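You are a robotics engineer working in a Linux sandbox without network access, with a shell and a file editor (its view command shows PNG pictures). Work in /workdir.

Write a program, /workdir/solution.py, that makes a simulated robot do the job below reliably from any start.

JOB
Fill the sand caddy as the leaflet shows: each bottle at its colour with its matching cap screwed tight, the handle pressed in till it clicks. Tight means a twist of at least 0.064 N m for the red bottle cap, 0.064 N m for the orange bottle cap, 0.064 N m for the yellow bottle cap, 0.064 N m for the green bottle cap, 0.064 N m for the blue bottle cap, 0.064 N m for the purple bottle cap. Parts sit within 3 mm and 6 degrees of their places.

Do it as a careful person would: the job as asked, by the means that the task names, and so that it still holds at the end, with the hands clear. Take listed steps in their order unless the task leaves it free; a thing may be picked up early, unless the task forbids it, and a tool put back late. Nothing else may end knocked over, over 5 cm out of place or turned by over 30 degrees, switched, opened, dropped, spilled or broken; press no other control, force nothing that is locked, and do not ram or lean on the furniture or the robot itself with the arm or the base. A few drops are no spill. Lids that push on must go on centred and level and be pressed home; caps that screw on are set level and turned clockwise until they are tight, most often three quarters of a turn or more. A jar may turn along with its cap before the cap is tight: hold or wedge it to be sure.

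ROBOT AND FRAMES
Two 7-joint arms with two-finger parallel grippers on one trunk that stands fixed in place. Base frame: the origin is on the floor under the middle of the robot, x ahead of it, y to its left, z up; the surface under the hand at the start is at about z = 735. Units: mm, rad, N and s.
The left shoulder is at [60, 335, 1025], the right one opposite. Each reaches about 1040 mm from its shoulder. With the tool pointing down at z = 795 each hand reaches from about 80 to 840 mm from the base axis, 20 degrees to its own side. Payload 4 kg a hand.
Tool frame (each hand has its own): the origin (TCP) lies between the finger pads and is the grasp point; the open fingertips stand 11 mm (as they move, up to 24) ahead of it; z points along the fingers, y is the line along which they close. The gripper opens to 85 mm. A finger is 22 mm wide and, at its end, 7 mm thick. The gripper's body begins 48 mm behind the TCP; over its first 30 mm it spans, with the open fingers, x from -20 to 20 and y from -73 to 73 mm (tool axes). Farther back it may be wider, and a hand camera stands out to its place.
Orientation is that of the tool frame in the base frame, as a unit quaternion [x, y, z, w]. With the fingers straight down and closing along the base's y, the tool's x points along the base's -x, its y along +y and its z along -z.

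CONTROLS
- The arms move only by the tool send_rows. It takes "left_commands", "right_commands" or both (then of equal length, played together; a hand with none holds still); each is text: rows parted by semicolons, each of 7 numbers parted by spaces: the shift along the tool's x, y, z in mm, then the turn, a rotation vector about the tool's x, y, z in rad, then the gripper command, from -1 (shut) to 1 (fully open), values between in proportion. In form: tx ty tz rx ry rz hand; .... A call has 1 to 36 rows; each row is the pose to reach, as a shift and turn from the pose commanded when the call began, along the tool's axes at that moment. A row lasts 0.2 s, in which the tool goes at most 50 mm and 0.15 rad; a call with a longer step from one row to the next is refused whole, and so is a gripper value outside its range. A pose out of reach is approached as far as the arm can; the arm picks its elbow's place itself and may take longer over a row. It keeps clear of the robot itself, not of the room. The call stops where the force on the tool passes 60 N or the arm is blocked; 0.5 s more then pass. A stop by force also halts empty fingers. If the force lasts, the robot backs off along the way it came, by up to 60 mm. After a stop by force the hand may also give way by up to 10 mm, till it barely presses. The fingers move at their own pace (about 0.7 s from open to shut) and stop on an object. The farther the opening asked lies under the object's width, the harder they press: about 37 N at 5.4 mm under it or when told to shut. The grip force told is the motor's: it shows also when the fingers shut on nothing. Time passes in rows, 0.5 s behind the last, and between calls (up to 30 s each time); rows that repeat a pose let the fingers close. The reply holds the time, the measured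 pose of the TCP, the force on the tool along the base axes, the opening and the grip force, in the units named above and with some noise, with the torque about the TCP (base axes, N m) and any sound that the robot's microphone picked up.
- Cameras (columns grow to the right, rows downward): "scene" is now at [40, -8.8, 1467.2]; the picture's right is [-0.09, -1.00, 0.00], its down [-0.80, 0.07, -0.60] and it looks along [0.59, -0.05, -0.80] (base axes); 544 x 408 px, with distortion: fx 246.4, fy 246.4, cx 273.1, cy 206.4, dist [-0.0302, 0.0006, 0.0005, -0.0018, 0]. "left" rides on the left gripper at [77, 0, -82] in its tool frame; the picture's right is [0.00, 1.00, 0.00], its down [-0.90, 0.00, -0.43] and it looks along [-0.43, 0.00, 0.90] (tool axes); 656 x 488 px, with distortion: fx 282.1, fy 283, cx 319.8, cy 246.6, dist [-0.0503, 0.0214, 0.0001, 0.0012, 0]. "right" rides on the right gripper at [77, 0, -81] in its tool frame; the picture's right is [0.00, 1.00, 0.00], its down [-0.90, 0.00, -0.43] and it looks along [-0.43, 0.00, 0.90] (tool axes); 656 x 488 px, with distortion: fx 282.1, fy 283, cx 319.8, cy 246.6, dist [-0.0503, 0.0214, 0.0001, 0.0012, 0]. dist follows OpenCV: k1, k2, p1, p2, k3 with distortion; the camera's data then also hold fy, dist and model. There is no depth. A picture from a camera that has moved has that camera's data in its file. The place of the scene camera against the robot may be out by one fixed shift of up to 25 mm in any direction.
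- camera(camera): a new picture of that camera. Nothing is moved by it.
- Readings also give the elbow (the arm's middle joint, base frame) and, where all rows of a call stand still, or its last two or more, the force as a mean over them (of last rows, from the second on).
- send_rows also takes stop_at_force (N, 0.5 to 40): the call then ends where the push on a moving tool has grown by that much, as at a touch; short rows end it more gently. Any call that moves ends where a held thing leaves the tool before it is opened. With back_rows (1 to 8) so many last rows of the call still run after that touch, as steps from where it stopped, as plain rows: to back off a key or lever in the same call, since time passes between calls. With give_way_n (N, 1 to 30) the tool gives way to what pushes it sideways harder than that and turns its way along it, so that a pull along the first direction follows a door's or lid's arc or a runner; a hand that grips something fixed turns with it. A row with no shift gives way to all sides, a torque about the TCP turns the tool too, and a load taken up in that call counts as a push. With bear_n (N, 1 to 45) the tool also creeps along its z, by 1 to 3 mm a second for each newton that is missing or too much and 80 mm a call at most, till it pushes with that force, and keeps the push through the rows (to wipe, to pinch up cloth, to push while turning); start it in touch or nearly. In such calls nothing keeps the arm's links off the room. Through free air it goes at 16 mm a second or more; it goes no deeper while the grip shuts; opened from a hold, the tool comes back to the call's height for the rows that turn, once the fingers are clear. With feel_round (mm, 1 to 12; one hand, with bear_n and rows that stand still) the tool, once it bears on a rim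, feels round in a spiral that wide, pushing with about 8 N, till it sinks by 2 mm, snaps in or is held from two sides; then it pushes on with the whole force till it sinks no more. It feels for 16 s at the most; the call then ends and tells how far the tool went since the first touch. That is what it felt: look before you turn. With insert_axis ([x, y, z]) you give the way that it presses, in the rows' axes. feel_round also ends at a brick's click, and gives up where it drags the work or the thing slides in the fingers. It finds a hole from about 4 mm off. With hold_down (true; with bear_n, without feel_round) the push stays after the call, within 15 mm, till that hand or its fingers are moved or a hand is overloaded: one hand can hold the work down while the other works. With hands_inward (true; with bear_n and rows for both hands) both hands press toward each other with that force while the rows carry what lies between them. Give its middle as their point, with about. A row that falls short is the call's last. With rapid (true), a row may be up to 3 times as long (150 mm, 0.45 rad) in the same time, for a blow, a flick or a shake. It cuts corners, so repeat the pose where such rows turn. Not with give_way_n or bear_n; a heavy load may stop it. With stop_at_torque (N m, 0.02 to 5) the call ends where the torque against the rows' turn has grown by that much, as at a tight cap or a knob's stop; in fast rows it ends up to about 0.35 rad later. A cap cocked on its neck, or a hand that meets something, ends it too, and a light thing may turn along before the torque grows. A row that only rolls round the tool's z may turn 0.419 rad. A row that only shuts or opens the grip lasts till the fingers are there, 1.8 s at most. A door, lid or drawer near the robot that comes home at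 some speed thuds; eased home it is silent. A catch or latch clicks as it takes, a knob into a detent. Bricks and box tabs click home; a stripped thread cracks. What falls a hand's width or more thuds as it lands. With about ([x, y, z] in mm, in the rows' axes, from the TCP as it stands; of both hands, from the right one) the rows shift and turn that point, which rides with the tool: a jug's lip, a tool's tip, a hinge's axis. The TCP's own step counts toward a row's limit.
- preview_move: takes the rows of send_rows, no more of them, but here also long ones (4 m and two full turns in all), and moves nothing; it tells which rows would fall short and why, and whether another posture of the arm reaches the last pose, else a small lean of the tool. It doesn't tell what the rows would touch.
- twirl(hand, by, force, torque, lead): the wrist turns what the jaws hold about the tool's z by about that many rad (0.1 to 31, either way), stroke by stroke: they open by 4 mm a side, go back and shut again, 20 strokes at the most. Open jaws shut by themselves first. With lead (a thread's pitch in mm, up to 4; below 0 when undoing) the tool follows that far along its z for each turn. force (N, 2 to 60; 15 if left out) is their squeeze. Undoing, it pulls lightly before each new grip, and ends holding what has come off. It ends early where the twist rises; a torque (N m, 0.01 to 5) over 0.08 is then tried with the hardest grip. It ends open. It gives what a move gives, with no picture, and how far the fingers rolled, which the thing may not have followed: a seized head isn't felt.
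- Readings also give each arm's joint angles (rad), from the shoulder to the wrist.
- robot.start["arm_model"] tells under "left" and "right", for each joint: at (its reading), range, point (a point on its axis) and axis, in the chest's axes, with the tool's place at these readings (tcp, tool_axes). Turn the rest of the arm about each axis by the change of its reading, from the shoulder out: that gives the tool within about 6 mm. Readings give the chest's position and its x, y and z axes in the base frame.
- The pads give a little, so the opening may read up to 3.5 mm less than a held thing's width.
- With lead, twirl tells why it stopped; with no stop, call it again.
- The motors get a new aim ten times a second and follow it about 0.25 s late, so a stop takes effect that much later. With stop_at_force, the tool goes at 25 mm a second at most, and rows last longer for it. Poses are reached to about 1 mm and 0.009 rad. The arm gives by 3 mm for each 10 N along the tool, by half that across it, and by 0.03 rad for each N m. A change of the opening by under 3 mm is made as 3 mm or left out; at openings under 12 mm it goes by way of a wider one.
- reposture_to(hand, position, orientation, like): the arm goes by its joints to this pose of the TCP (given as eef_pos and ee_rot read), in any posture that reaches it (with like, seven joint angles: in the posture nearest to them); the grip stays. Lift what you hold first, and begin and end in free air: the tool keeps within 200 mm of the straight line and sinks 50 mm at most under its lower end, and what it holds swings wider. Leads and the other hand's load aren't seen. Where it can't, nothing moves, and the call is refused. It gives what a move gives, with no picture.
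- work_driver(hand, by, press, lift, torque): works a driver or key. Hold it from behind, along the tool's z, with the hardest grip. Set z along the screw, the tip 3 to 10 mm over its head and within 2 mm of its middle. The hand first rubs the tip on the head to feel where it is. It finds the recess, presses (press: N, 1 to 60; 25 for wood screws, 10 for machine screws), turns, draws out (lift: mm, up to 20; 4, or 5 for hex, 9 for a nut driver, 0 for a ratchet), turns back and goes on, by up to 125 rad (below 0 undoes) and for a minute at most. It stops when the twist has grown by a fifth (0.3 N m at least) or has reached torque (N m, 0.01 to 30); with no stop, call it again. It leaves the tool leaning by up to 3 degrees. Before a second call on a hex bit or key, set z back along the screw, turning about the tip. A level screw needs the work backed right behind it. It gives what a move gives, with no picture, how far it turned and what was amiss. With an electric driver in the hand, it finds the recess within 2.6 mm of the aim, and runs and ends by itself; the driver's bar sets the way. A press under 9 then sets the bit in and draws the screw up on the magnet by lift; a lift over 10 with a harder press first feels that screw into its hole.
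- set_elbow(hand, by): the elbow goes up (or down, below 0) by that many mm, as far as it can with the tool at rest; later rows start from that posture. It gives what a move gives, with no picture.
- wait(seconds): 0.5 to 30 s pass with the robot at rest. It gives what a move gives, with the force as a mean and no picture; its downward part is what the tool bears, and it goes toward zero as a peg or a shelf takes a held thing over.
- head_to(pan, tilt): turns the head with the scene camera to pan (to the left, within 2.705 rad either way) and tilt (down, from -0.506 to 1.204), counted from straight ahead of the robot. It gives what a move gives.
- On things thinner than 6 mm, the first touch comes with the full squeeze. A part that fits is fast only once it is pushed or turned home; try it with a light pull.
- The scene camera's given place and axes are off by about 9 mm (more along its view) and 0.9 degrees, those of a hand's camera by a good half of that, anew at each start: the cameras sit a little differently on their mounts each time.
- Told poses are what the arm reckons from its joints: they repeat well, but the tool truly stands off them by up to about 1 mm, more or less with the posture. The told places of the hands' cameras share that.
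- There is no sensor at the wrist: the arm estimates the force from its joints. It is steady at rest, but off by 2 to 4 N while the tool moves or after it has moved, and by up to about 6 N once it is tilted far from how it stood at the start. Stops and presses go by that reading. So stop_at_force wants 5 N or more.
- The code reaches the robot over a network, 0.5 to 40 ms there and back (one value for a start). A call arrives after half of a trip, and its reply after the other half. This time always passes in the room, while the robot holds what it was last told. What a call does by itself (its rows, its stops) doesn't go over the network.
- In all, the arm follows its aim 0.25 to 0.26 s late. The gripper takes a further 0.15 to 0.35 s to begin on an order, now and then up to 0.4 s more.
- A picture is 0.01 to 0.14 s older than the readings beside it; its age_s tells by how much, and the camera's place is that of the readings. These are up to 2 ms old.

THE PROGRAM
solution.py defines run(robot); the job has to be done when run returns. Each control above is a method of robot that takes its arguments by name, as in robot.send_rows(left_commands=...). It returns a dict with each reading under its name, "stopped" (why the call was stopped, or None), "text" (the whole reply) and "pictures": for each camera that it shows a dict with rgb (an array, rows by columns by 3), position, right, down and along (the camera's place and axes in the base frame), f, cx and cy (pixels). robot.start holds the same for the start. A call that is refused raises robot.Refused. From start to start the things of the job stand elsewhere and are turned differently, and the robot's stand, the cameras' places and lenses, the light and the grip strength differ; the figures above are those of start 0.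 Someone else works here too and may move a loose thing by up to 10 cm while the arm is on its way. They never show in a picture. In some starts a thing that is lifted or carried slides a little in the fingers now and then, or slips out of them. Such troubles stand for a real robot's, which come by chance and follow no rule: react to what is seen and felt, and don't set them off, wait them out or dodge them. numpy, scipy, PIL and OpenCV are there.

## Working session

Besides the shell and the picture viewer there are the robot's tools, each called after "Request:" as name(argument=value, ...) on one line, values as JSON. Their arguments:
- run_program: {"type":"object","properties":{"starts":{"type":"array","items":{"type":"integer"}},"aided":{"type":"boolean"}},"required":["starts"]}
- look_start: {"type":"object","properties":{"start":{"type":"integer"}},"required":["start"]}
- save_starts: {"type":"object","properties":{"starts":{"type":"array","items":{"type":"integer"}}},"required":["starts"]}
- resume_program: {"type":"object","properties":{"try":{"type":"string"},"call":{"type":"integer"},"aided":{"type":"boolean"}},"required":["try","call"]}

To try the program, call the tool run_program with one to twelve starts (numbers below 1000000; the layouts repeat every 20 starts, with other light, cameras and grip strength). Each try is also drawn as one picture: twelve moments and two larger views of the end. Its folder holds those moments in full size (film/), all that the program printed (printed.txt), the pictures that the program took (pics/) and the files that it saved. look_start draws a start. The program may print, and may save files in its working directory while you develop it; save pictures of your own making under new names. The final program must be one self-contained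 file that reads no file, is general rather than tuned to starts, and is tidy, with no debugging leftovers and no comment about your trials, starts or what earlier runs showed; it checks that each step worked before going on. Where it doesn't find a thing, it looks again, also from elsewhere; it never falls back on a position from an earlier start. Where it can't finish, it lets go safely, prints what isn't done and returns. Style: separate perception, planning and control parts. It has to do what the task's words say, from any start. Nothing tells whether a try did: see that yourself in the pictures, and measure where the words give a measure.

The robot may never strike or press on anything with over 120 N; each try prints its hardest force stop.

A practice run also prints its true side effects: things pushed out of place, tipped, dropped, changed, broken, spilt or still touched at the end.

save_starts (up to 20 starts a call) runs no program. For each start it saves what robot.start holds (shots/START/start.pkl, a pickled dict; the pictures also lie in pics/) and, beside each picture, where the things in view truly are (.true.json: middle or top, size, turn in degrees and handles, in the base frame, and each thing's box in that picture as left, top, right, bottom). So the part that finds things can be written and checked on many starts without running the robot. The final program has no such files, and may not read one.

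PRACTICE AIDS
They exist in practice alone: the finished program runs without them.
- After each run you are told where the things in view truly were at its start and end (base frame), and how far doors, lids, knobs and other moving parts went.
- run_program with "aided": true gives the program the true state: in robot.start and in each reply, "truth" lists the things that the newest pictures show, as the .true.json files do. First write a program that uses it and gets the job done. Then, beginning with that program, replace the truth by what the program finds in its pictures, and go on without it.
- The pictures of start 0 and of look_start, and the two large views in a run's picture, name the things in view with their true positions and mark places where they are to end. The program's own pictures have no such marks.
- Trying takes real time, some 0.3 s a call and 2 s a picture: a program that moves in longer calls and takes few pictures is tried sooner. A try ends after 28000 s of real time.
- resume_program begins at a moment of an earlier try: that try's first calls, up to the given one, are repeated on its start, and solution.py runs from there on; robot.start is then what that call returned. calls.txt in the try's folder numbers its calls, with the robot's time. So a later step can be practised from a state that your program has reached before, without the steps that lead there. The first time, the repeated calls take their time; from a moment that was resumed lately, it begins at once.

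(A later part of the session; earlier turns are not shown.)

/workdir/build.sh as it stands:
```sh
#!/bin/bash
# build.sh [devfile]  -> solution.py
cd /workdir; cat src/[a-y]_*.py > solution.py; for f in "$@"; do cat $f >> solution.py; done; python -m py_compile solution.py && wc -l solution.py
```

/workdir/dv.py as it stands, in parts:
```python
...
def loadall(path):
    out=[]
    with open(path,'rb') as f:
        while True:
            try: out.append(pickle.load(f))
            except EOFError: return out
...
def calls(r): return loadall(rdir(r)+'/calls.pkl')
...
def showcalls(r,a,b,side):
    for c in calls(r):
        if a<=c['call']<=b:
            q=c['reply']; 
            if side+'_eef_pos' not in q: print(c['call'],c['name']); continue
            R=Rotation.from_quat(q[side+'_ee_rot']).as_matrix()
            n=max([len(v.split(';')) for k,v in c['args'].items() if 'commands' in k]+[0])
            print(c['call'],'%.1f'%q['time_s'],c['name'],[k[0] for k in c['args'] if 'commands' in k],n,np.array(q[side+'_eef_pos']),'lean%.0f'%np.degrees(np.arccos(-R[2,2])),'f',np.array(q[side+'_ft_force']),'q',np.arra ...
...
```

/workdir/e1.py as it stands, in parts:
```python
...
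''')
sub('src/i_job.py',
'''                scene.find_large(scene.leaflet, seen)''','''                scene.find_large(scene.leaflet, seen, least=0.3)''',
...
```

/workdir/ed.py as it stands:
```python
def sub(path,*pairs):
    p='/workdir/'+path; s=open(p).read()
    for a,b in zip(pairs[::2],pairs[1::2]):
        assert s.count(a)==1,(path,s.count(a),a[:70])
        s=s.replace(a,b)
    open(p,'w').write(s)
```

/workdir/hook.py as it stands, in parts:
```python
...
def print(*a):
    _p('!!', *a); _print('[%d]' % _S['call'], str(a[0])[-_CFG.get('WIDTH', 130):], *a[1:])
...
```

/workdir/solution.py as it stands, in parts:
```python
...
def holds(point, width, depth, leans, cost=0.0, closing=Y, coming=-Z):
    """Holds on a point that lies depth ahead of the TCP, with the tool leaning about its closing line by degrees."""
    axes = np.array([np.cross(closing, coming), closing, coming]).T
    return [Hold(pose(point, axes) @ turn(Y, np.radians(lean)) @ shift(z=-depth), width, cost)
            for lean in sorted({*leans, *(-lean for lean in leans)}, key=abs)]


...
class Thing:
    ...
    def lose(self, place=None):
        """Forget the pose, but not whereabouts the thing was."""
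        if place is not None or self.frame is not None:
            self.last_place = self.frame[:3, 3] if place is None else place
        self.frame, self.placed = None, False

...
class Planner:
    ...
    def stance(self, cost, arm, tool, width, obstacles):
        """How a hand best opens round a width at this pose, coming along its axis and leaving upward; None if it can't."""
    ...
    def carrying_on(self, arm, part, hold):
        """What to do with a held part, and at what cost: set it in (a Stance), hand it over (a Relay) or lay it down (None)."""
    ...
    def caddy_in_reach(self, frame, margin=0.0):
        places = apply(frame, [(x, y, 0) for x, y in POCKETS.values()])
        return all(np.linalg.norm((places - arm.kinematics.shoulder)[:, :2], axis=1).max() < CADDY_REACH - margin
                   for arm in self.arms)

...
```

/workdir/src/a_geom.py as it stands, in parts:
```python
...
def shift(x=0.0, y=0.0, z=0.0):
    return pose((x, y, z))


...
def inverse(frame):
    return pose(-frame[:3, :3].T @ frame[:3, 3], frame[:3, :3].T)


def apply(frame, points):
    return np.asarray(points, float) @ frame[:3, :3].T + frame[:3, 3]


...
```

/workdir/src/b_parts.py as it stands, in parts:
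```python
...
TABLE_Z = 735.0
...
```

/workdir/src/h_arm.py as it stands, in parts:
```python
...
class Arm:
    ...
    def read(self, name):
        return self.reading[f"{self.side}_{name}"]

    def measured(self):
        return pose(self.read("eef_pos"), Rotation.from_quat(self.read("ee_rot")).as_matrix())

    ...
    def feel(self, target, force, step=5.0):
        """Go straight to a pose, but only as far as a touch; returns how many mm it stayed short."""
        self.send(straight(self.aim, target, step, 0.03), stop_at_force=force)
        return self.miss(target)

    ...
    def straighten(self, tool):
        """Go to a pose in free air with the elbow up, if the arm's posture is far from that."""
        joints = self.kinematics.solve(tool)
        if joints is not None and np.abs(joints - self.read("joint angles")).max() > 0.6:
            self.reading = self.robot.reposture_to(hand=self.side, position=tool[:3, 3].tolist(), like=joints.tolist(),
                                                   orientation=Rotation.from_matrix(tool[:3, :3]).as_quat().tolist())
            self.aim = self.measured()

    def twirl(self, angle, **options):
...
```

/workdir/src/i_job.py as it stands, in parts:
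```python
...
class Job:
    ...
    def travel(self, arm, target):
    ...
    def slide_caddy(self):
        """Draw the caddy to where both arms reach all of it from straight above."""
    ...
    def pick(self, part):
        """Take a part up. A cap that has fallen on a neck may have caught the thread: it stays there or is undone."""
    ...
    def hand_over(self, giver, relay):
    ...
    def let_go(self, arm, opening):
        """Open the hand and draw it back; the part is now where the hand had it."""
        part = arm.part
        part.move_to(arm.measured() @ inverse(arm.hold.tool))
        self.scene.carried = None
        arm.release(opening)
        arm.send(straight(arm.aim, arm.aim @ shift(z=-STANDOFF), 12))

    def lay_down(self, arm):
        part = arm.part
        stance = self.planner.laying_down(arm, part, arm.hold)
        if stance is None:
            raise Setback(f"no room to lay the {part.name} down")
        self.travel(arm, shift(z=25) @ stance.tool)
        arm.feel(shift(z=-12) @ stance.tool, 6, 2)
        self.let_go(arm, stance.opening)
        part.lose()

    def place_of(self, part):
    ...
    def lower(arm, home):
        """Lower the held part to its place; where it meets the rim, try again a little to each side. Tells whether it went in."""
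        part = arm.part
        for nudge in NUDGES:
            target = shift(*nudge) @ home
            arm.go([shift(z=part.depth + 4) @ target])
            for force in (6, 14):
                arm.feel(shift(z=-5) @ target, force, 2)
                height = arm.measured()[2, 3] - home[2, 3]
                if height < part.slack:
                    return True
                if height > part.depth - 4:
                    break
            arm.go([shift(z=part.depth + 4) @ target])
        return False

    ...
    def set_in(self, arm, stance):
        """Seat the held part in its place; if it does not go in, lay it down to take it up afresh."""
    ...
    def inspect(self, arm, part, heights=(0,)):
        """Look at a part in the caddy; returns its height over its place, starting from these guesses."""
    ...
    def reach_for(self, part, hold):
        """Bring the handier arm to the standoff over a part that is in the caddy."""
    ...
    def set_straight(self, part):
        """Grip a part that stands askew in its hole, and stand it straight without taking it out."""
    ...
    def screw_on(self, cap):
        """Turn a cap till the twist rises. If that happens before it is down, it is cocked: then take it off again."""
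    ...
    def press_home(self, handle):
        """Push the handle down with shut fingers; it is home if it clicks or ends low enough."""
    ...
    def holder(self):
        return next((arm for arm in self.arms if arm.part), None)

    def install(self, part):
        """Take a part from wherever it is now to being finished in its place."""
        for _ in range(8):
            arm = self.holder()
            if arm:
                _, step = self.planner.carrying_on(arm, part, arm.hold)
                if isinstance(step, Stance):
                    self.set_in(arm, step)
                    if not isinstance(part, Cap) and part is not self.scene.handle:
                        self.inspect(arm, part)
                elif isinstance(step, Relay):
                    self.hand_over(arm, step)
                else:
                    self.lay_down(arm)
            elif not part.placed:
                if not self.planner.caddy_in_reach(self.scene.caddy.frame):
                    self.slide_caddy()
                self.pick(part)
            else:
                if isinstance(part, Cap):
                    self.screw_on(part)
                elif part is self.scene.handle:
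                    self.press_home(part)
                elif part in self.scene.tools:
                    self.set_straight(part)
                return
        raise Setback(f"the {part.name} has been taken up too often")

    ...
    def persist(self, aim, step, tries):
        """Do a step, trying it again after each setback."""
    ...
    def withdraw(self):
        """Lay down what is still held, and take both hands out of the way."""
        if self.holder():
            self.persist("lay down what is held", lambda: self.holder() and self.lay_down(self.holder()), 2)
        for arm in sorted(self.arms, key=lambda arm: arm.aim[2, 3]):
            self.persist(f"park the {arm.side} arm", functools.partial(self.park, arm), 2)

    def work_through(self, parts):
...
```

```bash
cd /workdir && cat src/c_view.py src/d_find.py
```

```text
# ======================================================================
# Perception
# ======================================================================

class Camera:
    """A hand camera: where it sits on the tool, and the gains that take out its colour cast."""

    def __init__(self):
        axes = np.array([[0, 1, 0], [-0.9023, 0, -0.4310], [-0.4310, 0, 0.9023]]).T
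        self.nominal = pose((77, 0, -81.5), Rotation.from_matrix(axes).as_matrix())
        self.mount = self.nominal.copy()
        self.gains = np.ones(3, np.float32)

    def balance(self, views):
        """Take the brightest of the pale surfaces for neutral."""
        pixels = np.vstack([view.rgb[:280:4, ::4].reshape(-1, 3) for view in views]).astype(np.float32)
        pixels = pixels[(pixels.max(1) < 250) & (pixels.min(1) > 40)]
        self.gains = np.ones(3, np.float32)
        for paleness in (0.35, 0.2, 0.12):
            even = pixels * self.gains
            pale = pixels[np.ptp(even, axis=1) < paleness * even.max(1)]
            if len(pale) < 200:
                break
            white = np.median(pale[pale.sum(1) >= np.percentile(pale.sum(1), 75)], axis=0)
            self.gains = (white.mean() / white).astype(np.float32)
        for view in views:
            view.image = None


class View:
    """One picture of a hand camera, with the pose and the opening of that hand."""

    def __init__(self, picture, camera, position, opening):
        self.rgb = picture["rgb"]
        self.camera = camera
        self.opening = opening
        self.lens = [picture[key] for key in ("f", "fy", "cx", "cy")] + list(picture["dist"])
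        axes = Rotation.from_matrix(np.array([picture[key] for key in ("right", "down", "along")]).T)
        self.tool = pose(position, axes.as_matrix() @ camera.nominal[:3, :3].T)
        self.image = None
        self.free = None

    @property
    def frame(self):
        return self.tool @ self.camera.mount

    @property
    def eye(self):
        return self.frame[:3, 3]

    def project(self, points):
        """Pixel places of points; those behind or far beside the camera land off the picture."""
        fx, fy, cx, cy, k1, k2, p1, p2, k3 = self.lens
        frame = self.frame
        local = (points - frame[:3, 3]) @ frame[:3, :3]
        depth = np.maximum(local[..., 2], 1.0)
        x, y = np.clip(local[..., 0] / depth, -1.6, 1.6), np.clip(local[..., 1] / depth, -1.6, 1.6)
        r2 = x * x + y * y
        stretch = 1 + r2 * (k1 + r2 * (k2 + r2 * k3))
        return np.stack([fx * (x * stretch + 2 * p1 * x * y + p2 * (r2 + 2 * x * x)) + cx,
                         fy * (y * stretch + 2 * p2 * x * y + p1 * (r2 + 2 * y * y)) + cy], -1)

    def smooth(self):
        """The picture with its cast and exposure evened out, and lightly smoothed."""
        if self.image is None:
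            level = np.percentile(self.rgb[:280:4, ::4].max(2), 60)
            even = self.rgb * (self.camera.gains * np.float32(150 / max(level, 20)))
            self.image = cv2.GaussianBlur(even, (0, 0), 0.8)
        return self.image

    def open_area(self):
        """1 where the picture isn't taken up by the camera's own hand."""
        if self.free is None:
            self.free = np.zeros(self.rgb.shape[:2], np.uint8)
            self.free[2:-2, 2:-2] = 1
            for part in finger_parts(self.opening):
                spots = self.project(apply(self.tool, part)).round().astype(np.int32)
                cv2.fillConvexPoly(self.free, cv2.convexHull(spots), 0)
            self.free = cv2.erode(self.free, np.ones((5, 5), np.uint8))
        return self.free

    def shows(self, points, screens=()):
        """Which points lie in the picture with nothing of the screens before them."""
        shown = sample(self.open_area(), self.project(points)[None], cv2.INTER_NEAREST)[0] > 0
        eye, middle = self.eye, points.mean(0)
        spread = np.linalg.norm(points - middle, axis=1).max()
        for shape, frame in screens:
            if segment_distance(apply(frame, shape.centre), eye, middle) < shape.radius + spread and shown.any():
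                back = inverse(frame)
                nearer = points[shown] + 1.5 * unit(eye - points[shown])
                shown[shown] = ~shape.hides(apply(back, eye), apply(back, nearer), 0.5)
        return shown


def sample(image, spots, method=cv2.INTER_LINEAR):
    return cv2.remap(image, spots.astype(np.float32), None, method, borderMode=cv2.BORDER_CONSTANT)


def segment_distance(point, a, b):
    share = np.clip((point - a) @ (b - a) / max((b - a) @ (b - a), 1e-9), 0, 1)
    return np.linalg.norm(a + share * (b - a) - point)


class EdgeMatch:
    """A shape's edge points in one view, each paired with the likeliest picture edge within reach (mm)."""

    def __init__(self, view, shape, frame, reach, screens=()):
        points, directions, lengths = shape.outline(apply(inverse(frame), view.eye))
        points, directions = apply(frame, points), directions @ frame[:3, :3].T
        shown = view.shows(points, screens) if len(points) else np.zeros(0, bool)
        self.points, directions, lengths = points[shown], directions[shown], lengths[shown]
        self.slopes = np.zeros((0, 3))
        self.misses = self.weights = self.contrast = self.spans = self.scales = np.zeros(0)
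        if not shown.any():
            return
        spots = view.project(self.points)
        slopes = np.stack([view.project(self.points + 0.1 * axis) - spots for axis in (X, Y, Z)], -1) / 0.1
        tangents = np.einsum("nij,nj->ni", slopes, directions)
        self.spans = np.linalg.norm(tangents, axis=1) * lengths
        tangents = unit(tangents)
        normals = tangents[:, ::-1] * (-1, 1)
        self.slopes = np.einsum("ni,nij->nj", normals, slopes)
        self.scales = np.maximum(reach * np.linalg.norm(self.slopes, axis=1), 1.6)
        extent = min(np.ceil(self.scales.max()) + 1.5, 24)
        offsets = np.arange(-extent, extent + 0.1, 0.5)
        across = spots[:, None] + offsets[:, None] * normals[:, None]
        strips = [sample(view.smooth(), across + side * tangents[:, None], cv2.INTER_CUBIC) for side in (-1.5, 0, 1.5)]
        profile = sum(strips) / 3
        level = 0.5 + profile[:, 1:-1].max(2) / 300
        steep = np.linalg.norm(profile[:, 2:] - profile[:, :-2], axis=2)
        askew = np.linalg.norm(strips[2] - strips[0], axis=2)[:, 1:-1] / 3
        clean = np.maximum(steep - askew, 0) / level
        clean *= sample(view.open_area(), across[:, 1:-1], cv2.INTER_NEAREST)
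        peaks = (steep[:, 1:-1] >= steep[:, 2:]) & (steep[:, 1:-1] > steep[:, :-2])
        nearness = np.maximum(1 - (offsets[2:-2] / self.scales[:, None]) ** 2, 0)
        merit = peaks * np.sqrt(clean[:, 1:-1]) * nearness
        rows, best = np.arange(len(spots)), merit.argmax(1) + 1
        before, at, after = steep[rows, best - 1], steep[rows, best], steep[rows, best + 1]
        self.misses = offsets[best + 1] + np.clip(0.25 * (before - after) / np.minimum(before - 2 * at + after, -1e-6), -0.5, 0.5)
        self.contrast = np.where(merit.max(1) > 0, np.clip((clean[rows, best] - 1.0) / 5.0, 0, 1), 0)
        self.weights = self.contrast * np.minimum(self.spans, 8) / 8

    def motion(self, basis):
        """How each point's place across its edge changes with a shift along and a turn about the axes of basis."""
        turning = np.cross(self.points - basis[:3, 3], self.slopes)
        return np.c_[self.slopes @ basis[:3, :3], turning @ basis[:3, :3]]

    def support(self):
        """The length of outline that lies on picture edges, and all of its length, in pixels."""
        tolerance = 0.9 + 0.4 * np.linalg.norm(self.slopes, axis=1)
        return (self.spans * self.contrast * np.exp(-(self.misses / tolerance) ** 2)).sum(), self.spans.sum()


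def robust_step(slopes, matches, pull, spread):
    """The least-squares step that brings points on their edges, held back by a prior of the given spread."""
    misses, weights, scales = (np.concatenate([getattr(match, name) for match in matches])
                               for name in ("misses", "weights", "scales"))
    step = np.zeros(slopes.shape[1])
    for tolerance in (0.8, 0.5, 0.35):
        weight = weights / (1 + ((misses - slopes @ step) / (tolerance * scales)) ** 2) ** 2
        step = np.linalg.solve((slopes.T * weight) @ slopes + np.diag(spread ** -2.0),
                               (slopes.T * weight) @ misses - pull / spread ** 2)
    return step


def twist(step):
    return pose(step[:3], rot(step[3:6]))


def fit(shape, frame, views, spread, screens=(), reaches=(4, 2.5, 1.5, 1, 1), basis=None):
    """Move a shape till its edges lie on those in the views.

    spread tells how free it is to shift along and turn about the axes of basis, by default
    the base's axes at the shape's middle.
    """
    basis = pose(apply(frame, shape.centre)) if basis is None else basis
    spread = np.maximum(np.array(spread, float), 1e-5)
    total = np.zeros(6)
    for reach in reaches:
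        current = basis @ twist(total) @ inverse(basis) @ frame
        matches = [EdgeMatch(view, shape, current, reach, screens) for view in views]
        moved = basis @ shift(*total[:3])
        total += robust_step(np.vstack([match.motion(moved) for match in matches]), matches, total, spread)
    return basis @ twist(total) @ inverse(basis) @ frame


def acquire(shape, frame, view):
    """A shape's pose as one view shows it, where that may be far off the given pose, and how well its edges fit (0 to 1)."""
    offsets = itertools.product(range(-27, 28, 9), range(-27, 28, 9), (-13, 0, 13))
    best = (0.0, frame)
    for offset in sorted(offsets, key=np.linalg.norm)[:90]:
        found = fit(shape, shift(*offset) @ frame, [view], (8, 8, 8, 0.015, 0.015, 0.04), reaches=(6, 4.5, 3, 2, 1.3, 1))
        on_edges, length = EdgeMatch(view, shape, found, 1.2).support()
        best = max(best, (on_edges / (length + 20), found), key=lambda entry: entry[0])
        if best[0] > 0.78:
            break
    return best[::-1]


def calibrate(camera, views, shape, frames):
    """Find a camera's mount from views of one shape, whose pose in each was found with the mount as it was."""
    level = (20, 20, 12, 0.03, 0.03, 0.1)
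    frames = [fit(shape, frame, [view], level, reaches=(3, 2, 1.5, 1, 1)) for view, frame in zip(views, frames)]
    seen = [inverse(view.frame) @ frame for view, frame in zip(views, frames)]
    marks = shape.corners - shape.centre

    def unpack(values):
        return camera.nominal @ twist(values[:6]), pose((*values[6:8], TABLE_Z), rot(Z * values[8]))

    def errors(values):
        mount, frame = unpack(values)
        gaps = [apply(view.tool @ mount @ relative, marks) - apply(frame, marks) for view, relative in zip(views, seen)]
        return np.r_[np.ravel(gaps), values[:3] / 8, values[3:6] / 0.012]

    first = np.r_[np.zeros(6), frames[0][:2, 3], heading(frames[0])]
    camera.mount, frame = unpack(least_squares(errors, first, loss="cauchy", x_scale=[1] * 3 + [0.01] * 3 + [1] * 2 + [0.01]).x)
    for view in views:
        view.free = None
    return frame


# Hue, its tolerance (degrees), and the ranges of saturation and brightness, in an evened-out picture.
PALETTE = {"red": (359, 13, (0.38, 1), (50, 255)), "orange": (20, 7, (0.6, 1), (60, 255)),
           "yellow": (46, 9, (0.45, 1), (60, 255)), "green": (130, 25, (0.28, 1), (40, 255)),
           "blue": (220, 16, (0.25, 1), (40, 255)), "purple": (272, 22, (0.25, 1), (40, 255)),
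           "pink": (340, 11, (0.3, 0.7), (60, 255)), "teal": (172, 16, (0.27, 1), (30, 150)),
           "wood": (33, 10, (0.27, 0.58), (50, 255)), "white": (0, 1e4, (0, 0.13), (65, 255)),
           "black": (0, 1e4, (0, 0.4), (0, 65))}
# Sand shows through glossy walls mixed with mirrored wood, so it is told by its direction from wood's chroma.
WOOD_CHROMA = (0.17, -0.3)
SAND_TINTS = {"red": 0.17, "orange": -0.63, "yellow": -1.42, "green": -2.7, "blue": 2.1, "purple": 1.22}


@functools.lru_cache(None)
def colour_table(colour):
    hue, tolerance, (dull, vivid), (dark, bright) = PALETTE[colour]
    level = np.arange(256)
    table = [np.exp(-(wrap(level * 360 / 256 - hue, 360) / tolerance) ** 4),
             np.clip(1 + np.minimum(level / 255 - dull, vivid - level / 255) / 0.1, 0, 1),
             np.clip(1 + np.minimum(level - dark, bright - level) / 20, 0, 1)]
    return np.array(table, np.float32).T.reshape(1, 256, 3).copy()


def to_hsv(image):
    dimmed = image * (255 / np.maximum(image.max(-1, keepdims=True), 255))
    return cv2.cvtColor(dimmed.clip(0, 255).astype(np.uint8), cv2.COLOR_RGB2HSV_FULL)


def likeness(hsv, colour):
    """How well each pixel fits the named colour, from 0 to 1."""
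    if colour == "sand":
        return np.max([likeness(hsv, sand) for sand in POCKETS], axis=0)
    factors = cv2.LUT(hsv, colour_table(colour))
    return factors[..., 0] * factors[..., 1] * factors[..., 2]


def seen_paint(view, frame, paint, screens):
    """The colours that a view shows at painted points, and how squarely it sees each."""
    points = apply(frame, paint[:, :3])
    facing = (unit(view.eye - points) * (paint[:, 3:] @ frame[:3, :3].T)).sum(1)
    shown = facing > 0.2
    if shown.any():
        shown[shown] = view.shows(points[shown], screens)
    if not shown.any():
        return np.zeros((0, 3), np.float32), np.zeros(0)
    return sample(view.smooth(), view.project(points[shown])[None])[0], facing[shown]


def evidence(shape, frame, views, screens=()):
    """How well the views bear out a pose, by edges and by colours (0 to 1 each), and how much outline they show (pixels)."""
    found, length = np.sum([EdgeMatch(view, shape, frame, 1.2, screens).support() for view in views], axis=0)
    fitting, count = 0.5, 1.0
    for view, (colour, paint) in itertools.product(views, shape.paint.items()):
        colours, weights = seen_paint(view, frame, paint[::1 + len(paint) // 80], [(shape, frame), *screens])
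        if len(weights):
            weights = weights ** 2 * (1 + len(paint) // 80)
            fitting += likeness(to_hsv(colours[None]), colour)[0] @ weights
            count += weights.sum()
    return found / (length + 20), fitting / count, length


def right_way_round(frame, views, screens=()):
    """A cap's pose, turned end for end if need be: its open end shows a bright rim round a dark inside."""
    doubt = 0.0
    for view, (z, outward) in itertools.product(views, ((0, -1), (18, 1))):
        facing = outward * unit(view.eye - apply(frame, (0, 0, z))) @ frame[:3, 2]
        rings = [apply(frame, ring(radius, z)) for radius in (12.8, 9.5)]
        shown = view.shows(rings[0], screens)
        if facing > 0.4 and shown.sum() > 10:
            rim, inside = (sample(view.smooth(), view.project(points[shown])[None])[0].max(1) + 5 for points in rings)
            doubt += outward * facing * (np.median(np.log(rim / inside)) - 0.22)
    return frame @ shift(z=18) @ turn(Y, np.pi) if doubt > 0 else frame


def sand_votes(frame, views, screens=()):
    """For each colour, how much the walls of a bottle at this pose speak for it."""
    wall = np.array([(16.2, y, z, 1, 0, 0) for y in (-11, -5, 0, 5, 11) for z in range(22, 50, 5)], float)
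    tints, weights = [np.zeros((0, 2))], [np.zeros(0)]
    for view, quarter in itertools.product(views, range(4)):
        colours, facing = seen_paint(view, frame @ turn(Z, quarter * np.pi / 2), wall, screens)
        colours = np.maximum(colours, 5)
        pale = (colours.min(1) > 95) & (np.ptp(colours, axis=1) < 0.2 * colours.max(1))
        tints.append(np.log(colours[:, ::2] / colours[:, 1:2]) - WOOD_CHROMA)
        weights.append(facing ** 3 * ~pale)
    tints, weights = np.vstack(tints), np.concatenate(weights)
    angles, strength = np.arctan2(tints[:, 1], tints[:, 0]), np.clip(np.linalg.norm(tints, axis=1) / 0.35, 0, 1) ** 2
    return {colour: (weights * strength) @ np.exp(-(wrap(angles - tint) / 0.45) ** 2) / (weights.sum() + 1)
            for colour, tint in SAND_TINTS.items()}


class Sweep:
    """Views laid onto level planes over a patch of the table, where shapes are looked for as seen from above."""

    def __init__(self, views, middle, half, step=2.0):
        self.views, self.step = views, step
        self.grid = np.stack(np.meshgrid(*[np.arange(m - h, m + h, step) for m, h in zip(middle, half)]), -1)
        self.layers, self.tints = {}, {}

    def layer(self, level):
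        """At one height: how edges run, as the mean over the views of a doubled angle's cosine and sine, and the views' colours."""
        if level not in self.layers:
            points = np.dstack([self.grid, np.full(self.grid.shape[:2], 4.0 * level)]).astype(np.float32)
            edges, count, pictures = np.zeros((*points.shape[:2], 2), np.float32), 0, []
            for view in self.views:
                spots = view.project(points)
                image = sample(view.smooth(), spots)
                shown = cv2.erode(sample(view.open_area(), spots, cv2.INTER_NEAREST), np.ones((3, 3), np.uint8))
                dx, dy = (cv2.Sobel(image, -1, *order, scale=1 / 8) for order in ((1, 0), (0, 1)))
                xx, yy, xy = (np.einsum("ijk,ijk->ij", a, b) for a, b in ((dx, dx), (dy, dy), (dx, dy)))
                edges += np.dstack([xx - yy, 2 * xy]) * (shown / (xx + yy + 60))[..., None]
                count = count + shown
                pictures.append((to_hsv(image), shown))
            share = 1 / np.maximum(count, min(2.5, len(self.views))).astype(np.float32)
            self.layers[level] = cv2.split(cv2.GaussianBlur(edges * share[..., None], (0, 0), 0.7)), pictures, share
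        return self.layers[level]

    def tint(self, level, colour):
        if (level, colour) not in self.tints:
            _, pictures, share = self.layer(level)
            self.tints[level, colour] = share * sum(likeness(hsv, colour) * shown for hsv, shown in pictures)
        return self.tints[level, colour]

    def response(self, points, layers, weights):
        """The weighted sum of layers, each read at a point's offset from every place of the grid."""
        rows, columns = self.grid.shape[:2]
        total = np.zeros((rows, columns), np.float32)
        for (x, y), layer, weight in zip(np.rint(points[:, :2] / self.step).astype(int).tolist(), layers, weights):
            if abs(x) < columns and abs(y) < rows and abs(weight) > 1e-3:
                part = total[max(0, -y):rows - max(0, y), max(0, -x):columns - max(0, x)]
                part += np.float32(weight) * layer[max(0, y):rows + min(0, y), max(0, x):columns + min(0, x)]
        return total

    def search(self, shape, rest, period, count):
        """The best-fitting poses of a shape that rests as given and looks the same after a turn by period."""
        rest = shift(*-apply(rest, shape.centre)[:2]) @ rest
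        points, directions, lengths = shape.outline(apply(inverse(rest), (0, 0, 4000)))
        points, directions = apply(rest, points), directions @ rest[:3, :3].T
        flat = np.flatnonzero((np.abs(directions[:, 2]) < 0.7) & (points[:, 2] > TABLE_Z - 1))
        flat = flat[np.argsort(np.arange(len(flat)) * 0.618 % 1)[:60]]
        points, lengths = points[flat], lengths[flat] / lengths[flat].sum()
        doubled = 2 * np.arctan2(directions[flat, 0], -directions[flat, 1])
        edges = [self.layer(round(z / 4))[0] for z in points[:, 2]]
        painted = [(colour, apply(rest, spot[:3]), (0.4 + rest[2, :3] @ spot[3:]) ** 2)
                   for colour, paint in shape.paint.items() for spot in paint if rest[2, :3] @ spot[3:] > -0.2]
        shares = np.cumsum([share for _, _, share in painted])
        painted = [painted[i] for i in np.searchsorted(shares, (np.arange(32) + 0.5) / 32 * shares[-1])]
        spots = np.array([spot for _, spot, _ in painted])
        tints = [self.tint(round(spot[2] / 4), colour) for colour, spot, _ in painted]
        best, best_yaw = np.full(self.grid.shape[:2], -1.0), np.zeros(self.grid.shape[:2])
        span = np.linalg.norm(points[:, :2], axis=1).max()
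        for yaw in np.linspace(0, period, max(1, int(period * span / (2.2 * self.step))), endpoint=False):
            turned = turn(Z, yaw)
            lined = sum(self.response(apply(turned, points), [edge[k] for edge in edges], lengths * wave(doubled + 2 * yaw))
                        for k, wave in enumerate((np.cos, np.sin)))
            score = (0.2 + np.maximum(lined, 0)) * (0.15 + self.response(apply(turned, spots), tints, [1 / 32] * 32))
            best_yaw[score > best] = yaw
            best = np.maximum(best, score)
        peaks = np.argwhere(best >= cv2.dilate(best, np.ones((7, 7), np.uint8)))
        peaks = sorted(map(tuple, peaks), key=lambda peak: -best[peak])[:count]
        return [(best[peak], shift(*self.grid[peak]) @ turn(Z, best_yaw[peak]) @ rest) for peak in peaks]


LEVEL = (10, 10, 0, 0, 0, 0.1)
UNCALIBRATED = (10, 10, 15, 0.01, 0.01, 0.1)
LOOSE = (8, 8, 5, 0.15, 0.15, 0.2)


def proposals(sweep, shape, rests, floors, others, tries, spread):
    """Likely poses of a shape in a sweep, each fitted to the views and rated, the best first."""
    peaks = [peak for floor in floors for rotation, period in rests
             for peak in sweep.search(shape, shift(z=floor) @ shape.resting(rotation), period, 10 + tries)]
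    peaks = sorted((peak for peak in peaks if overlap(shape, peak[1], others) < 0.4), key=lambda peak: -peak[0])
    rated, sure = [], []
    for score, frame in peaks:
        if len(rated) == tries or score < 0.3 * peaks[0][0]:
            break
        if overlap(shape, frame, sure) < 0.3:
            for _ in range(2):
                frame = fit(shape, frame, sweep.views, spread, others, sweep.step * np.array([2.4, 1.8, 1.3, 0.9, 0.6, 0.5]))
                edges, colours, _ = evidence(shape, frame, sweep.views, others)
                if not 0.2 < edges * colours < 0.56:
                    break
            rated.append((edges * colours * (overlap(shape, frame, others) < 0.33), frame))
            if rated[-1][0] > 0.56:
                sure.append((shape, frame))
    return sorted(rated, key=lambda entry: -entry[0])
```

```bash
cd /workdir && grep -h REFUSED runs/*/log.txt | cut -c1-160 | sort | uniq -c | sort -rn | head -5; cat > /tmp/p.py <<'EOF'
from ed import sub
sub('src/h_arm.py',
'''            self.reading = self.robot.reposture_to(hand=self.side, position=tool[:3, 3].tolist(), like=joints.tolist(),
                                                   orientation=Rotation.from_matrix(tool[:3, :3]).as_quat().tolist())
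            self.aim = self.measured()
''',
'''            with contextlib.suppress(self.robot.Refused):
                self.reading = self.robot.reposture_to(hand=self.side, position=tool[:3, 3].tolist(), like=joints.tolist(),
                                                       orientation=Rotation.from_matrix(tool[:3, :3]).as_quat().tolist())
                self.aim = self.measured()
''')
sub('src/i_job.py',
'''        """Lower the held part to its place; where it meets the rim, try again a little to each side. Tells whether it went in."""
''',
'''        """Lower the held part to its place; where it meets the rim, try again a little to each side.

        Tells whether it went in. A cap that sinks too far has found no neck.
        """
''',
'''                if height < part.slack:
                    return True
''',
'''                if height < part.slack:
                    return height > -3.5 or not isinstance(part, Cap)
''',
'''    def install(self, part):
        """Take a part from wherever it is now to being finished in its place."""
        for _ in range(8):
            arm = self.holder()
            if arm:
                _, step = self.planner.carrying_on(arm, part, arm.hold)
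                if isinstance(step, Stance):
                    self.set_in(arm, step)
                    if not isinstance(part, Cap) and part is not self.scene.handle:
                        self.inspect(arm, part)
                elif isinstance(step, Relay):
                    self.hand_over(arm, step)
                else:
                    self.lay_down(arm)
            elif not part.placed:
                if not self.planner.caddy_in_reach(self.scene.caddy.frame):
                    self.slide_caddy()
                self.pick(part)
            else:
                if isinstance(part, Cap):
                    self.screw_on(part)
                elif part is self.scene.handle:
                    self.press_home(part)
                elif part in self.scene.tools:
                    self.set_straight(part)
                return
        raise''',
'''    def carry_on(self, arm):
        """Take a held part one step farther: into its place, to the other hand, or down to be gripped anew."""
        _, step = self.planner.carrying_on(arm, arm.part, arm.hold)
        if isinstance(step, Stance):
            self.set_in(arm, step)
        elif isinstance(step, Relay):
            self.hand_over(arm, step)
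        else:
            self.lay_down(arm)

    def finish(self, part):
        """Make a part that has been set in fast or straight, and see that it sits right."""
        if isinstance(part, Cap):
            self.screw_on(part)
        elif part is self.scene.handle:
            self.press_home(part)
        else:
            self.inspect(self.reach_for(part, part.holds[0]), part)
            if part in self.scene.tools:
                self.set_straight(part)

    def install(self, part):
        """Take a part from wherever it is now to being finished in its place."""
        for _ in range(8):
            if self.holder():
                self.carry_on(self.holder())
                continue
            if not self.planner.caddy_in_reach(self.scene.caddy.frame):
                self.slide_caddy()
            if part.placed:
                self.finish(part)
                return
            self.pick(part)
        raise''',
'''        """Lay down what is still held, and take both hands out of the way."""
        if self.holder():
            self.persist("lay down what is held", lambda: self.holder() and self.lay_down(self.holder()), 2)
        for arm in sorted(self.arms, key=lambda arm: arm.aim[2, 3]):
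            self.persist(f"park the {arm.side} arm", functools.partial(self.park, arm), 2)
''',
'''        """Lay down what is still held, if need be right under the hand, and take both hands out of the way."""
        for arm, step in itertools.product(self.arms, (self.lay_down, self.put_down)):
            if arm.part:
                with contextlib.suppress(Setback):
                    self.persist(f"free the {arm.side} hand", functools.partial(step, arm), 1)
        for arm in sorted(self.arms, key=lambda arm: arm.aim[2, 3]):
            self.persist(f"park the {arm.side} arm", functools.partial(self.park, arm), 2)
''',
'''        self.travel(arm, shift(z=25) @ stance.tool)
        arm.feel(shift(z=-12) @ stance.tool, 6, 2)
        self.let_go(arm, stance.opening)
        part.lose()
''',
'''        self.travel(arm, shift(z=25) @ stance.tool)
        self.put_down(arm, stance.opening)
''',
'''    def lay_down(self, arm):
        part = arm.part
''',
'''    def put_down(self, arm, opening=None):
        """Lower the held part till it touches what is under it, and leave it there."""
        part = arm.part
        lowest = apply(arm.aim @ inverse(arm.hold.tool), part.shape.corners)[:, 2].min()
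        arm.feel(shift(z=TABLE_Z - lowest - 11) @ arm.aim, 6, 2)
        self.let_go(arm, opening or arm.hold.width + 12)
        part.lose()

    def lay_down(self, arm):
        """Lay the held part on a free spot of the table."""
        part = arm.part
''')
EOF
PYTHONPATH=. python /tmp/p.py && ./build.sh && cat > unused.py <<'EOF'
import ast,collections,re
src=open('/workdir/solution.py').read(); t=ast.parse(src)
words=collections.Counter(re.findall(r'\w+',src))
for n in ast.walk(t):
    if isinstance(n,(ast.FunctionDef,ast.ClassDef)) and words[n.name]<2: print('unused def',n.name)
    if isinstance(n,ast.FunctionDef):
        st={x.id for x in ast.walk(n) if isinstance(x,ast.Name) and isinstance(x.ctx,ast.Store)}|{a.arg for a in n.args.args}
        ld={x.id for x in ast.walk(n) if isinstance(x,ast.Name) and isinstance(x.ctx,ast.Load)}
        for u in st-ld-{'_','self'}: print('unused local',n.name,u)
for n in t.body:
    if isinstance(n,ast.Assign):
        for x in ast.walk(n.targets[0]):
            if isinstance(x,ast.Name) and words[x.id]<2: print('unused const',x.id)
    if isinstance(n,(ast.Import,ast.ImportFrom)):
        for a in n.names:
            if words[a.asname or a.name]<2: print('unused import',a.name)
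attrs=collections.Counter(x.attr for x in ast.walk(t) if isinstance(x,ast.Attribute) and isinstance(x.ctx,ast.Load))
for x in ast.walk(t):
    if isinstance(x,ast.Attribute) and isinstance(x.ctx,ast.Store) and not attrs[x.attr]: print('unused attr',x.attr)
import builtins
defined={x.id for x in ast.walk(t) if isinstance(x,ast.Name) and isinstance(x.ctx,ast.Store)}|{x.name for x in ast.walk(t) if isinstance(x,(ast.FunctionDef,ast.ClassDef,ast.ExceptHandler))}|{x.arg for x in ast.walk(t) if isinstance(x,ast.arg)}|{a.asname or a.name for x in ast.walk(t) if isinstance(x,(ast.Import,ast.ImportFrom)) for a in x.names}|set(dir(builtins))
print('undefined',{x.id for x in ast.walk(t) if isinstance(x,ast.Name)}-defined,'longest',max(map(len,src.splitlines())))
EOF
python unused.py; sed -n 60,225p src/a_geom.py | grep -n "def \|class \|#" ; cat src/b_parts.py
```

```text
2247 solution.py
unused local response part
unused attr weights
unused attr weights
undefined set() longest 139
4:def heading(frame):
8:def wrap(angle, period=2 * np.pi):
12:def tilt(frame):
17:def angle_between(a, b):
21:def swing(a, b):
29:def blend(a, b, share):
34:def block(xs, ys, zs, bevel=0.0):
45:def ring(radius, z=0.0, x=0.0, y=0.0, count=24):
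51:def lathe(*profile, count=24):
56:def rectangle(x, y, half_x, half_y, z):
60:def along_line(a, b, spacing):
65:class Solid:
68:    def __init__(self, points, colour=None, spacing=3.0, crease=0.9):
97:    def distance(self, points):
101:    def hides(self, eye, points, margin):
111:def mark(outline, normal=Z, spacing=3.0):
121:class Shape:
124:    def __init__(self, solids, marks=(), patches=()):
138:    def distance(self, points):
141:    def hides(self, eye, points, margin):
144:    def resting(self, rotation):
148:    def outline(self, eye):
159:def overlap(shape, frame, others):


# ======================================================================
# The parts of the kit and the hand. Each thing's origin is the middle of its foot.
# ======================================================================

TABLE_Z = 735.0
BOARD = 9.0
RACK_FLOOR = 750.0
CADDY_TOP = 28.0
POCKETS = {"red": (-66, 52), "orange": (0, 52), "yellow": (66, 52),
           "green": (-66, -52), "blue": (0, -52), "purple": (66, -52)}


def on_table(frame):
    return pose((*frame[:2, 3], TABLE_Z), rot(Z * heading(frame)))


def caddy_shape():
    marks = [mark(ring(6.1, CADDY_TOP, -66, count=12)), mark(rectangle(0, 0, 8.6, 8.6, CADDY_TOP)),
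             mark(ring(4.9, CADDY_TOP, 52, count=12)), mark(ring(4.9, CADDY_TOP, 86, count=12))]
    marks += [mark(rectangle(x, y, 19, 19, CADDY_TOP), spacing=5) for x, y in POCKETS.values()]
    tabs = [(colour, along_line(*rectangle(x, 76 * np.sign(y), 14, 0, CADDY_TOP)[:2], 7)) for colour, (x, y) in POCKETS.items()]
    strips = [("wood", along_line(*rectangle(0, y, 90, 0, CADDY_TOP)[:2], 30)) for y in (-21, 21)]
    return Shape([Solid(block((-100, 100), (-81, 81), (0, CADDY_TOP)), None, 5)], marks, tabs + strips)


def bottle_shape():
    shoulder = np.maximum(block((-17, 17), (-17, 17), (48, 59.5), 3.8), (-17, -17, 52))
    return Shape([Solid(block((-16.2, 16.2), (-16.2, 16.2), (0, 52)), "sand"), Solid(shoulder, "white"),
                  Solid(lathe((10.6, 59.5), (10.6, 75.5)), "white")], [mark(ring(9.4, 75.5))])


def cap_shape(colour):
    return Shape([Solid(lathe((14.3, 0), (14.3, 18)), colour)], [mark(ring(12, 0), -Z)])


def funnel_shape():
    return Shape([Solid(lathe((4, 0), (4, 31), count=12), "white"),
                  Solid(lathe((5, 30), (20, 50), (20, 64)), "white")], [mark(ring(18, 64))])


def spoon_shape():
    bowl = lathe(*[(8.7 * np.cos(t), 87 + 14 * np.sin(t)) for t in np.linspace(-1.5, 1.5, 9)]) * (1, 0.3, 1)
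    return Shape([Solid(lathe((3, 0), (3, 76), count=12), "pink"), Solid(bowl, "pink", 2, np.pi)])


def brush_shape():
    return Shape([Solid(lathe((3, 0), (3, 70), count=12), "teal"),
                  Solid(lathe((3.4, 70), (3.4, 84), count=12)),
                  Solid(lathe((3.4, 84), (5.3, 94), (5, 104), count=12), "black")])


def handle_shape():
    return Shape([Solid(block((-7, 7), (-7, 7), (0, 19)), "wood"),
                  Solid(block((-9.6, 9.6), (-9.6, 9.6), (18.6, 107)), "wood"),
                  Solid(block((-27.3, 27.3), (-9.2, 9.2), (106.3, 123.2), 2.7), "wood")])


def bottle_board_shape():
    return Shape([Solid(block((-115, 115), (-85, 85), (0, BOARD)), "wood", 8)])


def parts_board_shape():
    """The board for the small parts, with the rack along its back."""
    top = BOARD + 25
    marks = [mark(ring(5.4, top, 75, 75, count=12)), mark(rectangle(75, -72, 8.3, 8.3, top))]
    return Shape([Solid(block((-115, 115), (-100, 100), (0, BOARD)), "wood", 8),
                  Solid(block((60, 90), (-95, 95), (BOARD, top)), "wood", 6)], marks)


def leaflet_shape():
    """The leaflet leans back; its foot is its front edge. Its panels and its plan of the caddy serve as marks."""
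    sheet = shift(z=4) @ turn(Y, -np.pi / 3)
    lines = [rectangle(95.5, 0, 87.5, 201, 0), rectangle(95.5, 0, 87.5, 67, 0), rectangle(95.5, 0, 0.01, 201, 0),
             rectangle(45, -134, 34, 42, 0)]
    patches = [("wood", [(x, y, 0) for x in (31, 59) for y in range(-170, -95, 12)]),
               ("white", [(x, y, 0) for x in (31, 59) for y in (-190, -78, 85, 185)])]
    return Shape([Solid(apply(sheet, block((0, 320), (-210.6, 210.6), (-3, 0))), None, 12)],
                 [mark(apply(sheet, line), sheet[:3, 2], 12) for line in lines],
                 [(colour, apply(sheet, points)) for colour, points in patches])


def tip_reach(opening):
    """How far the fingertips stand ahead of the TCP."""
    return float(np.sqrt(57.5 ** 2 - (opening / 2 - 5.7) ** 2)) - 33.0


def finger_parts(opening):
    """Corner points of the pads, the links and the palm at an opening, in the tool's frame."""
    y, tip = opening / 2, tip_reach(opening)
    crank = 0.8 * (1 - opening / 85)
    knuckle = (30.6 + 31.5 * np.cos(crank) + 4.1 * np.sin(crank), -83.5 + 31.5 * np.sin(crank) - 4.1 * np.cos(crank))

    def bar(half_width, radius, *joints):
        return [(x, a + radius * np.cos(t), b + radius * np.sin(t))
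                for x in (-half_width, half_width) for a, b in joints for t in np.arange(8) * np.pi / 4]

    inner, outer = (y + 7.5, tip - 44.5), (y + 25.5, tip - 51)
    pad = [(x, y + a, tip + b) for x in (-11, 11) for a, b in ((0, 0), (7, 0), (12, -20), (14, -38), (0, -38))]
    parts = [pad, bar(13.5, 6, inner, outer), bar(19.5, 6.5, inner, (13.2, -77.5)),
             bar(13.5, 6.5, outer, knuckle, (30.6, -83.5))]
    palm = block((-20, 20), (-38, 38), (-103, -66))
    return [np.array(part) * (1, side, 1) for part in parts for side in (1, -1)] + [palm]


@functools.lru_cache(32)
def hand_shape(opening):
    """The gripper with its camera and the wrist behind it, for a whole number of mm of opening."""
    camera = np.vstack([block((62, 96), (-17, 17), (-116, -83)), block((30, 35), (-6, 6), (-126, -114))])
    bulk = [lathe((38, -102), (46, -300), count=12), camera, block((30, 76), (-46, 46), (-173, -131)),
            block((-53, -19), (-19, 19), (-119, -83))]
    return Shape([Solid(part, spacing=4) for part in finger_parts(opening)] + [Solid(part, spacing=8) for part in bulk])
```

```bash
cd /workdir && cat > q2.py <<'EOF'
from dv import *
for d in sorted(glob.glob('runs/0[12][0-9]_*')):
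    if d<'runs/012' or not os.path.exists(d+'/calls.pkl'): continue
    try: C=loadall(d+'/calls.pkl')
    except Exception as e: continue
    last=None; slid=False; lc=None
    for c in C:
        if 'slide_caddy' in c['stack'] and c['args'].get('stop_at_force')==20: slid=True
        T=[t for t in c['reply'].get('truth') or [] if t['name']=='sand caddy']
        if T and c['name']=='camera':
            p=np.array(T[0]['centre'])
            if last is not None and np.linalg.norm(p-last)>12 and not slid: print(d[5:],lc['call'],lc['stack'][-2:],'->',c['call'],c['stack'][-2:],last,p)
            last,slid,lc=p,False,c
EOF
OMP_NUM_THREADS=1 python q2.py; python -c "
from dv import *
showcalls('024_start185',596,612,'left')" | cut -c1-75
```

```text
016_start71 69 ['take_stock', 'slide_caddy'] -> 75 ['take_stock', 'slide_caddy'] [ 715. -133.  749.] [ 644. -127.  749.]
018_start110 70 ['take_stock', 'slide_caddy'] -> 76 ['take_stock', 'slide_caddy'] [566. -15. 749.] [494. -61. 749.]
020_start120 566 ['set_straight', 'inspect'] -> 568 ['set_straight', 'inspect'] [531.  -5. 749.] [491.  -1. 749.]
022_start172 64 ['take_stock', 'slide_caddy'] -> 70 ['take_stock', 'slide_caddy'] [584. -20. 749.] [524. -36. 749.]
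024_start185 607 ['set_straight', 'inspect'] -> 609 ['set_straight', 'inspect'] [520.  32. 749.] [535.  88. 749.]
596 1459.8 send_rows ['l'] 5 [521.2 119.1 944.2] lean0 f [-0.2  0.   0.8] q
597 camera
598 1469.4 send_rows ['l'] 13 [510.8 -19.5 889.4] lean0 f [0.4 1.9 1.7] q [
599 camera
600 1470.2 send_rows ['l'] 1 [511.3 -18.8 875.1] lean0 f [0.2 0.2 2. ] q [ 
601 1472.9 send_rows ['l'] 11 [511.3 -18.5 824.9] lean0 f [0.8 0.4 1.8] q [
602 1474.2 send_rows ['l'] 1 [511.3 -18.5 825. ] lean1 f [0.9 0.1 1.3] q [ 
603 1475.5 send_rows ['l'] 4 [511.2 -19.2 826.6] lean0 f [-0.2  1.4  0.1] q
604 1476.9 send_rows ['l'] 3 [511.4 -19.7 824.8] lean0 f [-0.3  1.5  0.8] q
605 1478.0 send_rows ['l'] 1 [511.5 -19.7 824.8] lean0 f [-0.4  1.3  0.4] q
606 1479.8 send_rows ['l'] 6 [511.7 -19.4 890.7] lean0 f [ 0.3  1.4 -0.3] q
607 camera
608 1481.5 send_rows ['l'] 2 [513.6  51.6 886. ] lean0 f [ 0.2 -0.1  0.7] q
609 camera
610 1485.9 send_rows ['l'] 2 [511.1 -19.5 889.6] lean0 f [0.7 0.8 0.8] q [ 
611 camera
612 1487.6 send_rows ['l'] 4 [ 467.2   32.6 1025.7] lean0 f [0.3 1.6 0.2] q
```

```bash
cd /workdir && printf "DROPS=(1,1)\n" > cfg.py && ./build.sh hook.py && cp -r src bak/src_026
```

```text
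2402 solution.py
```

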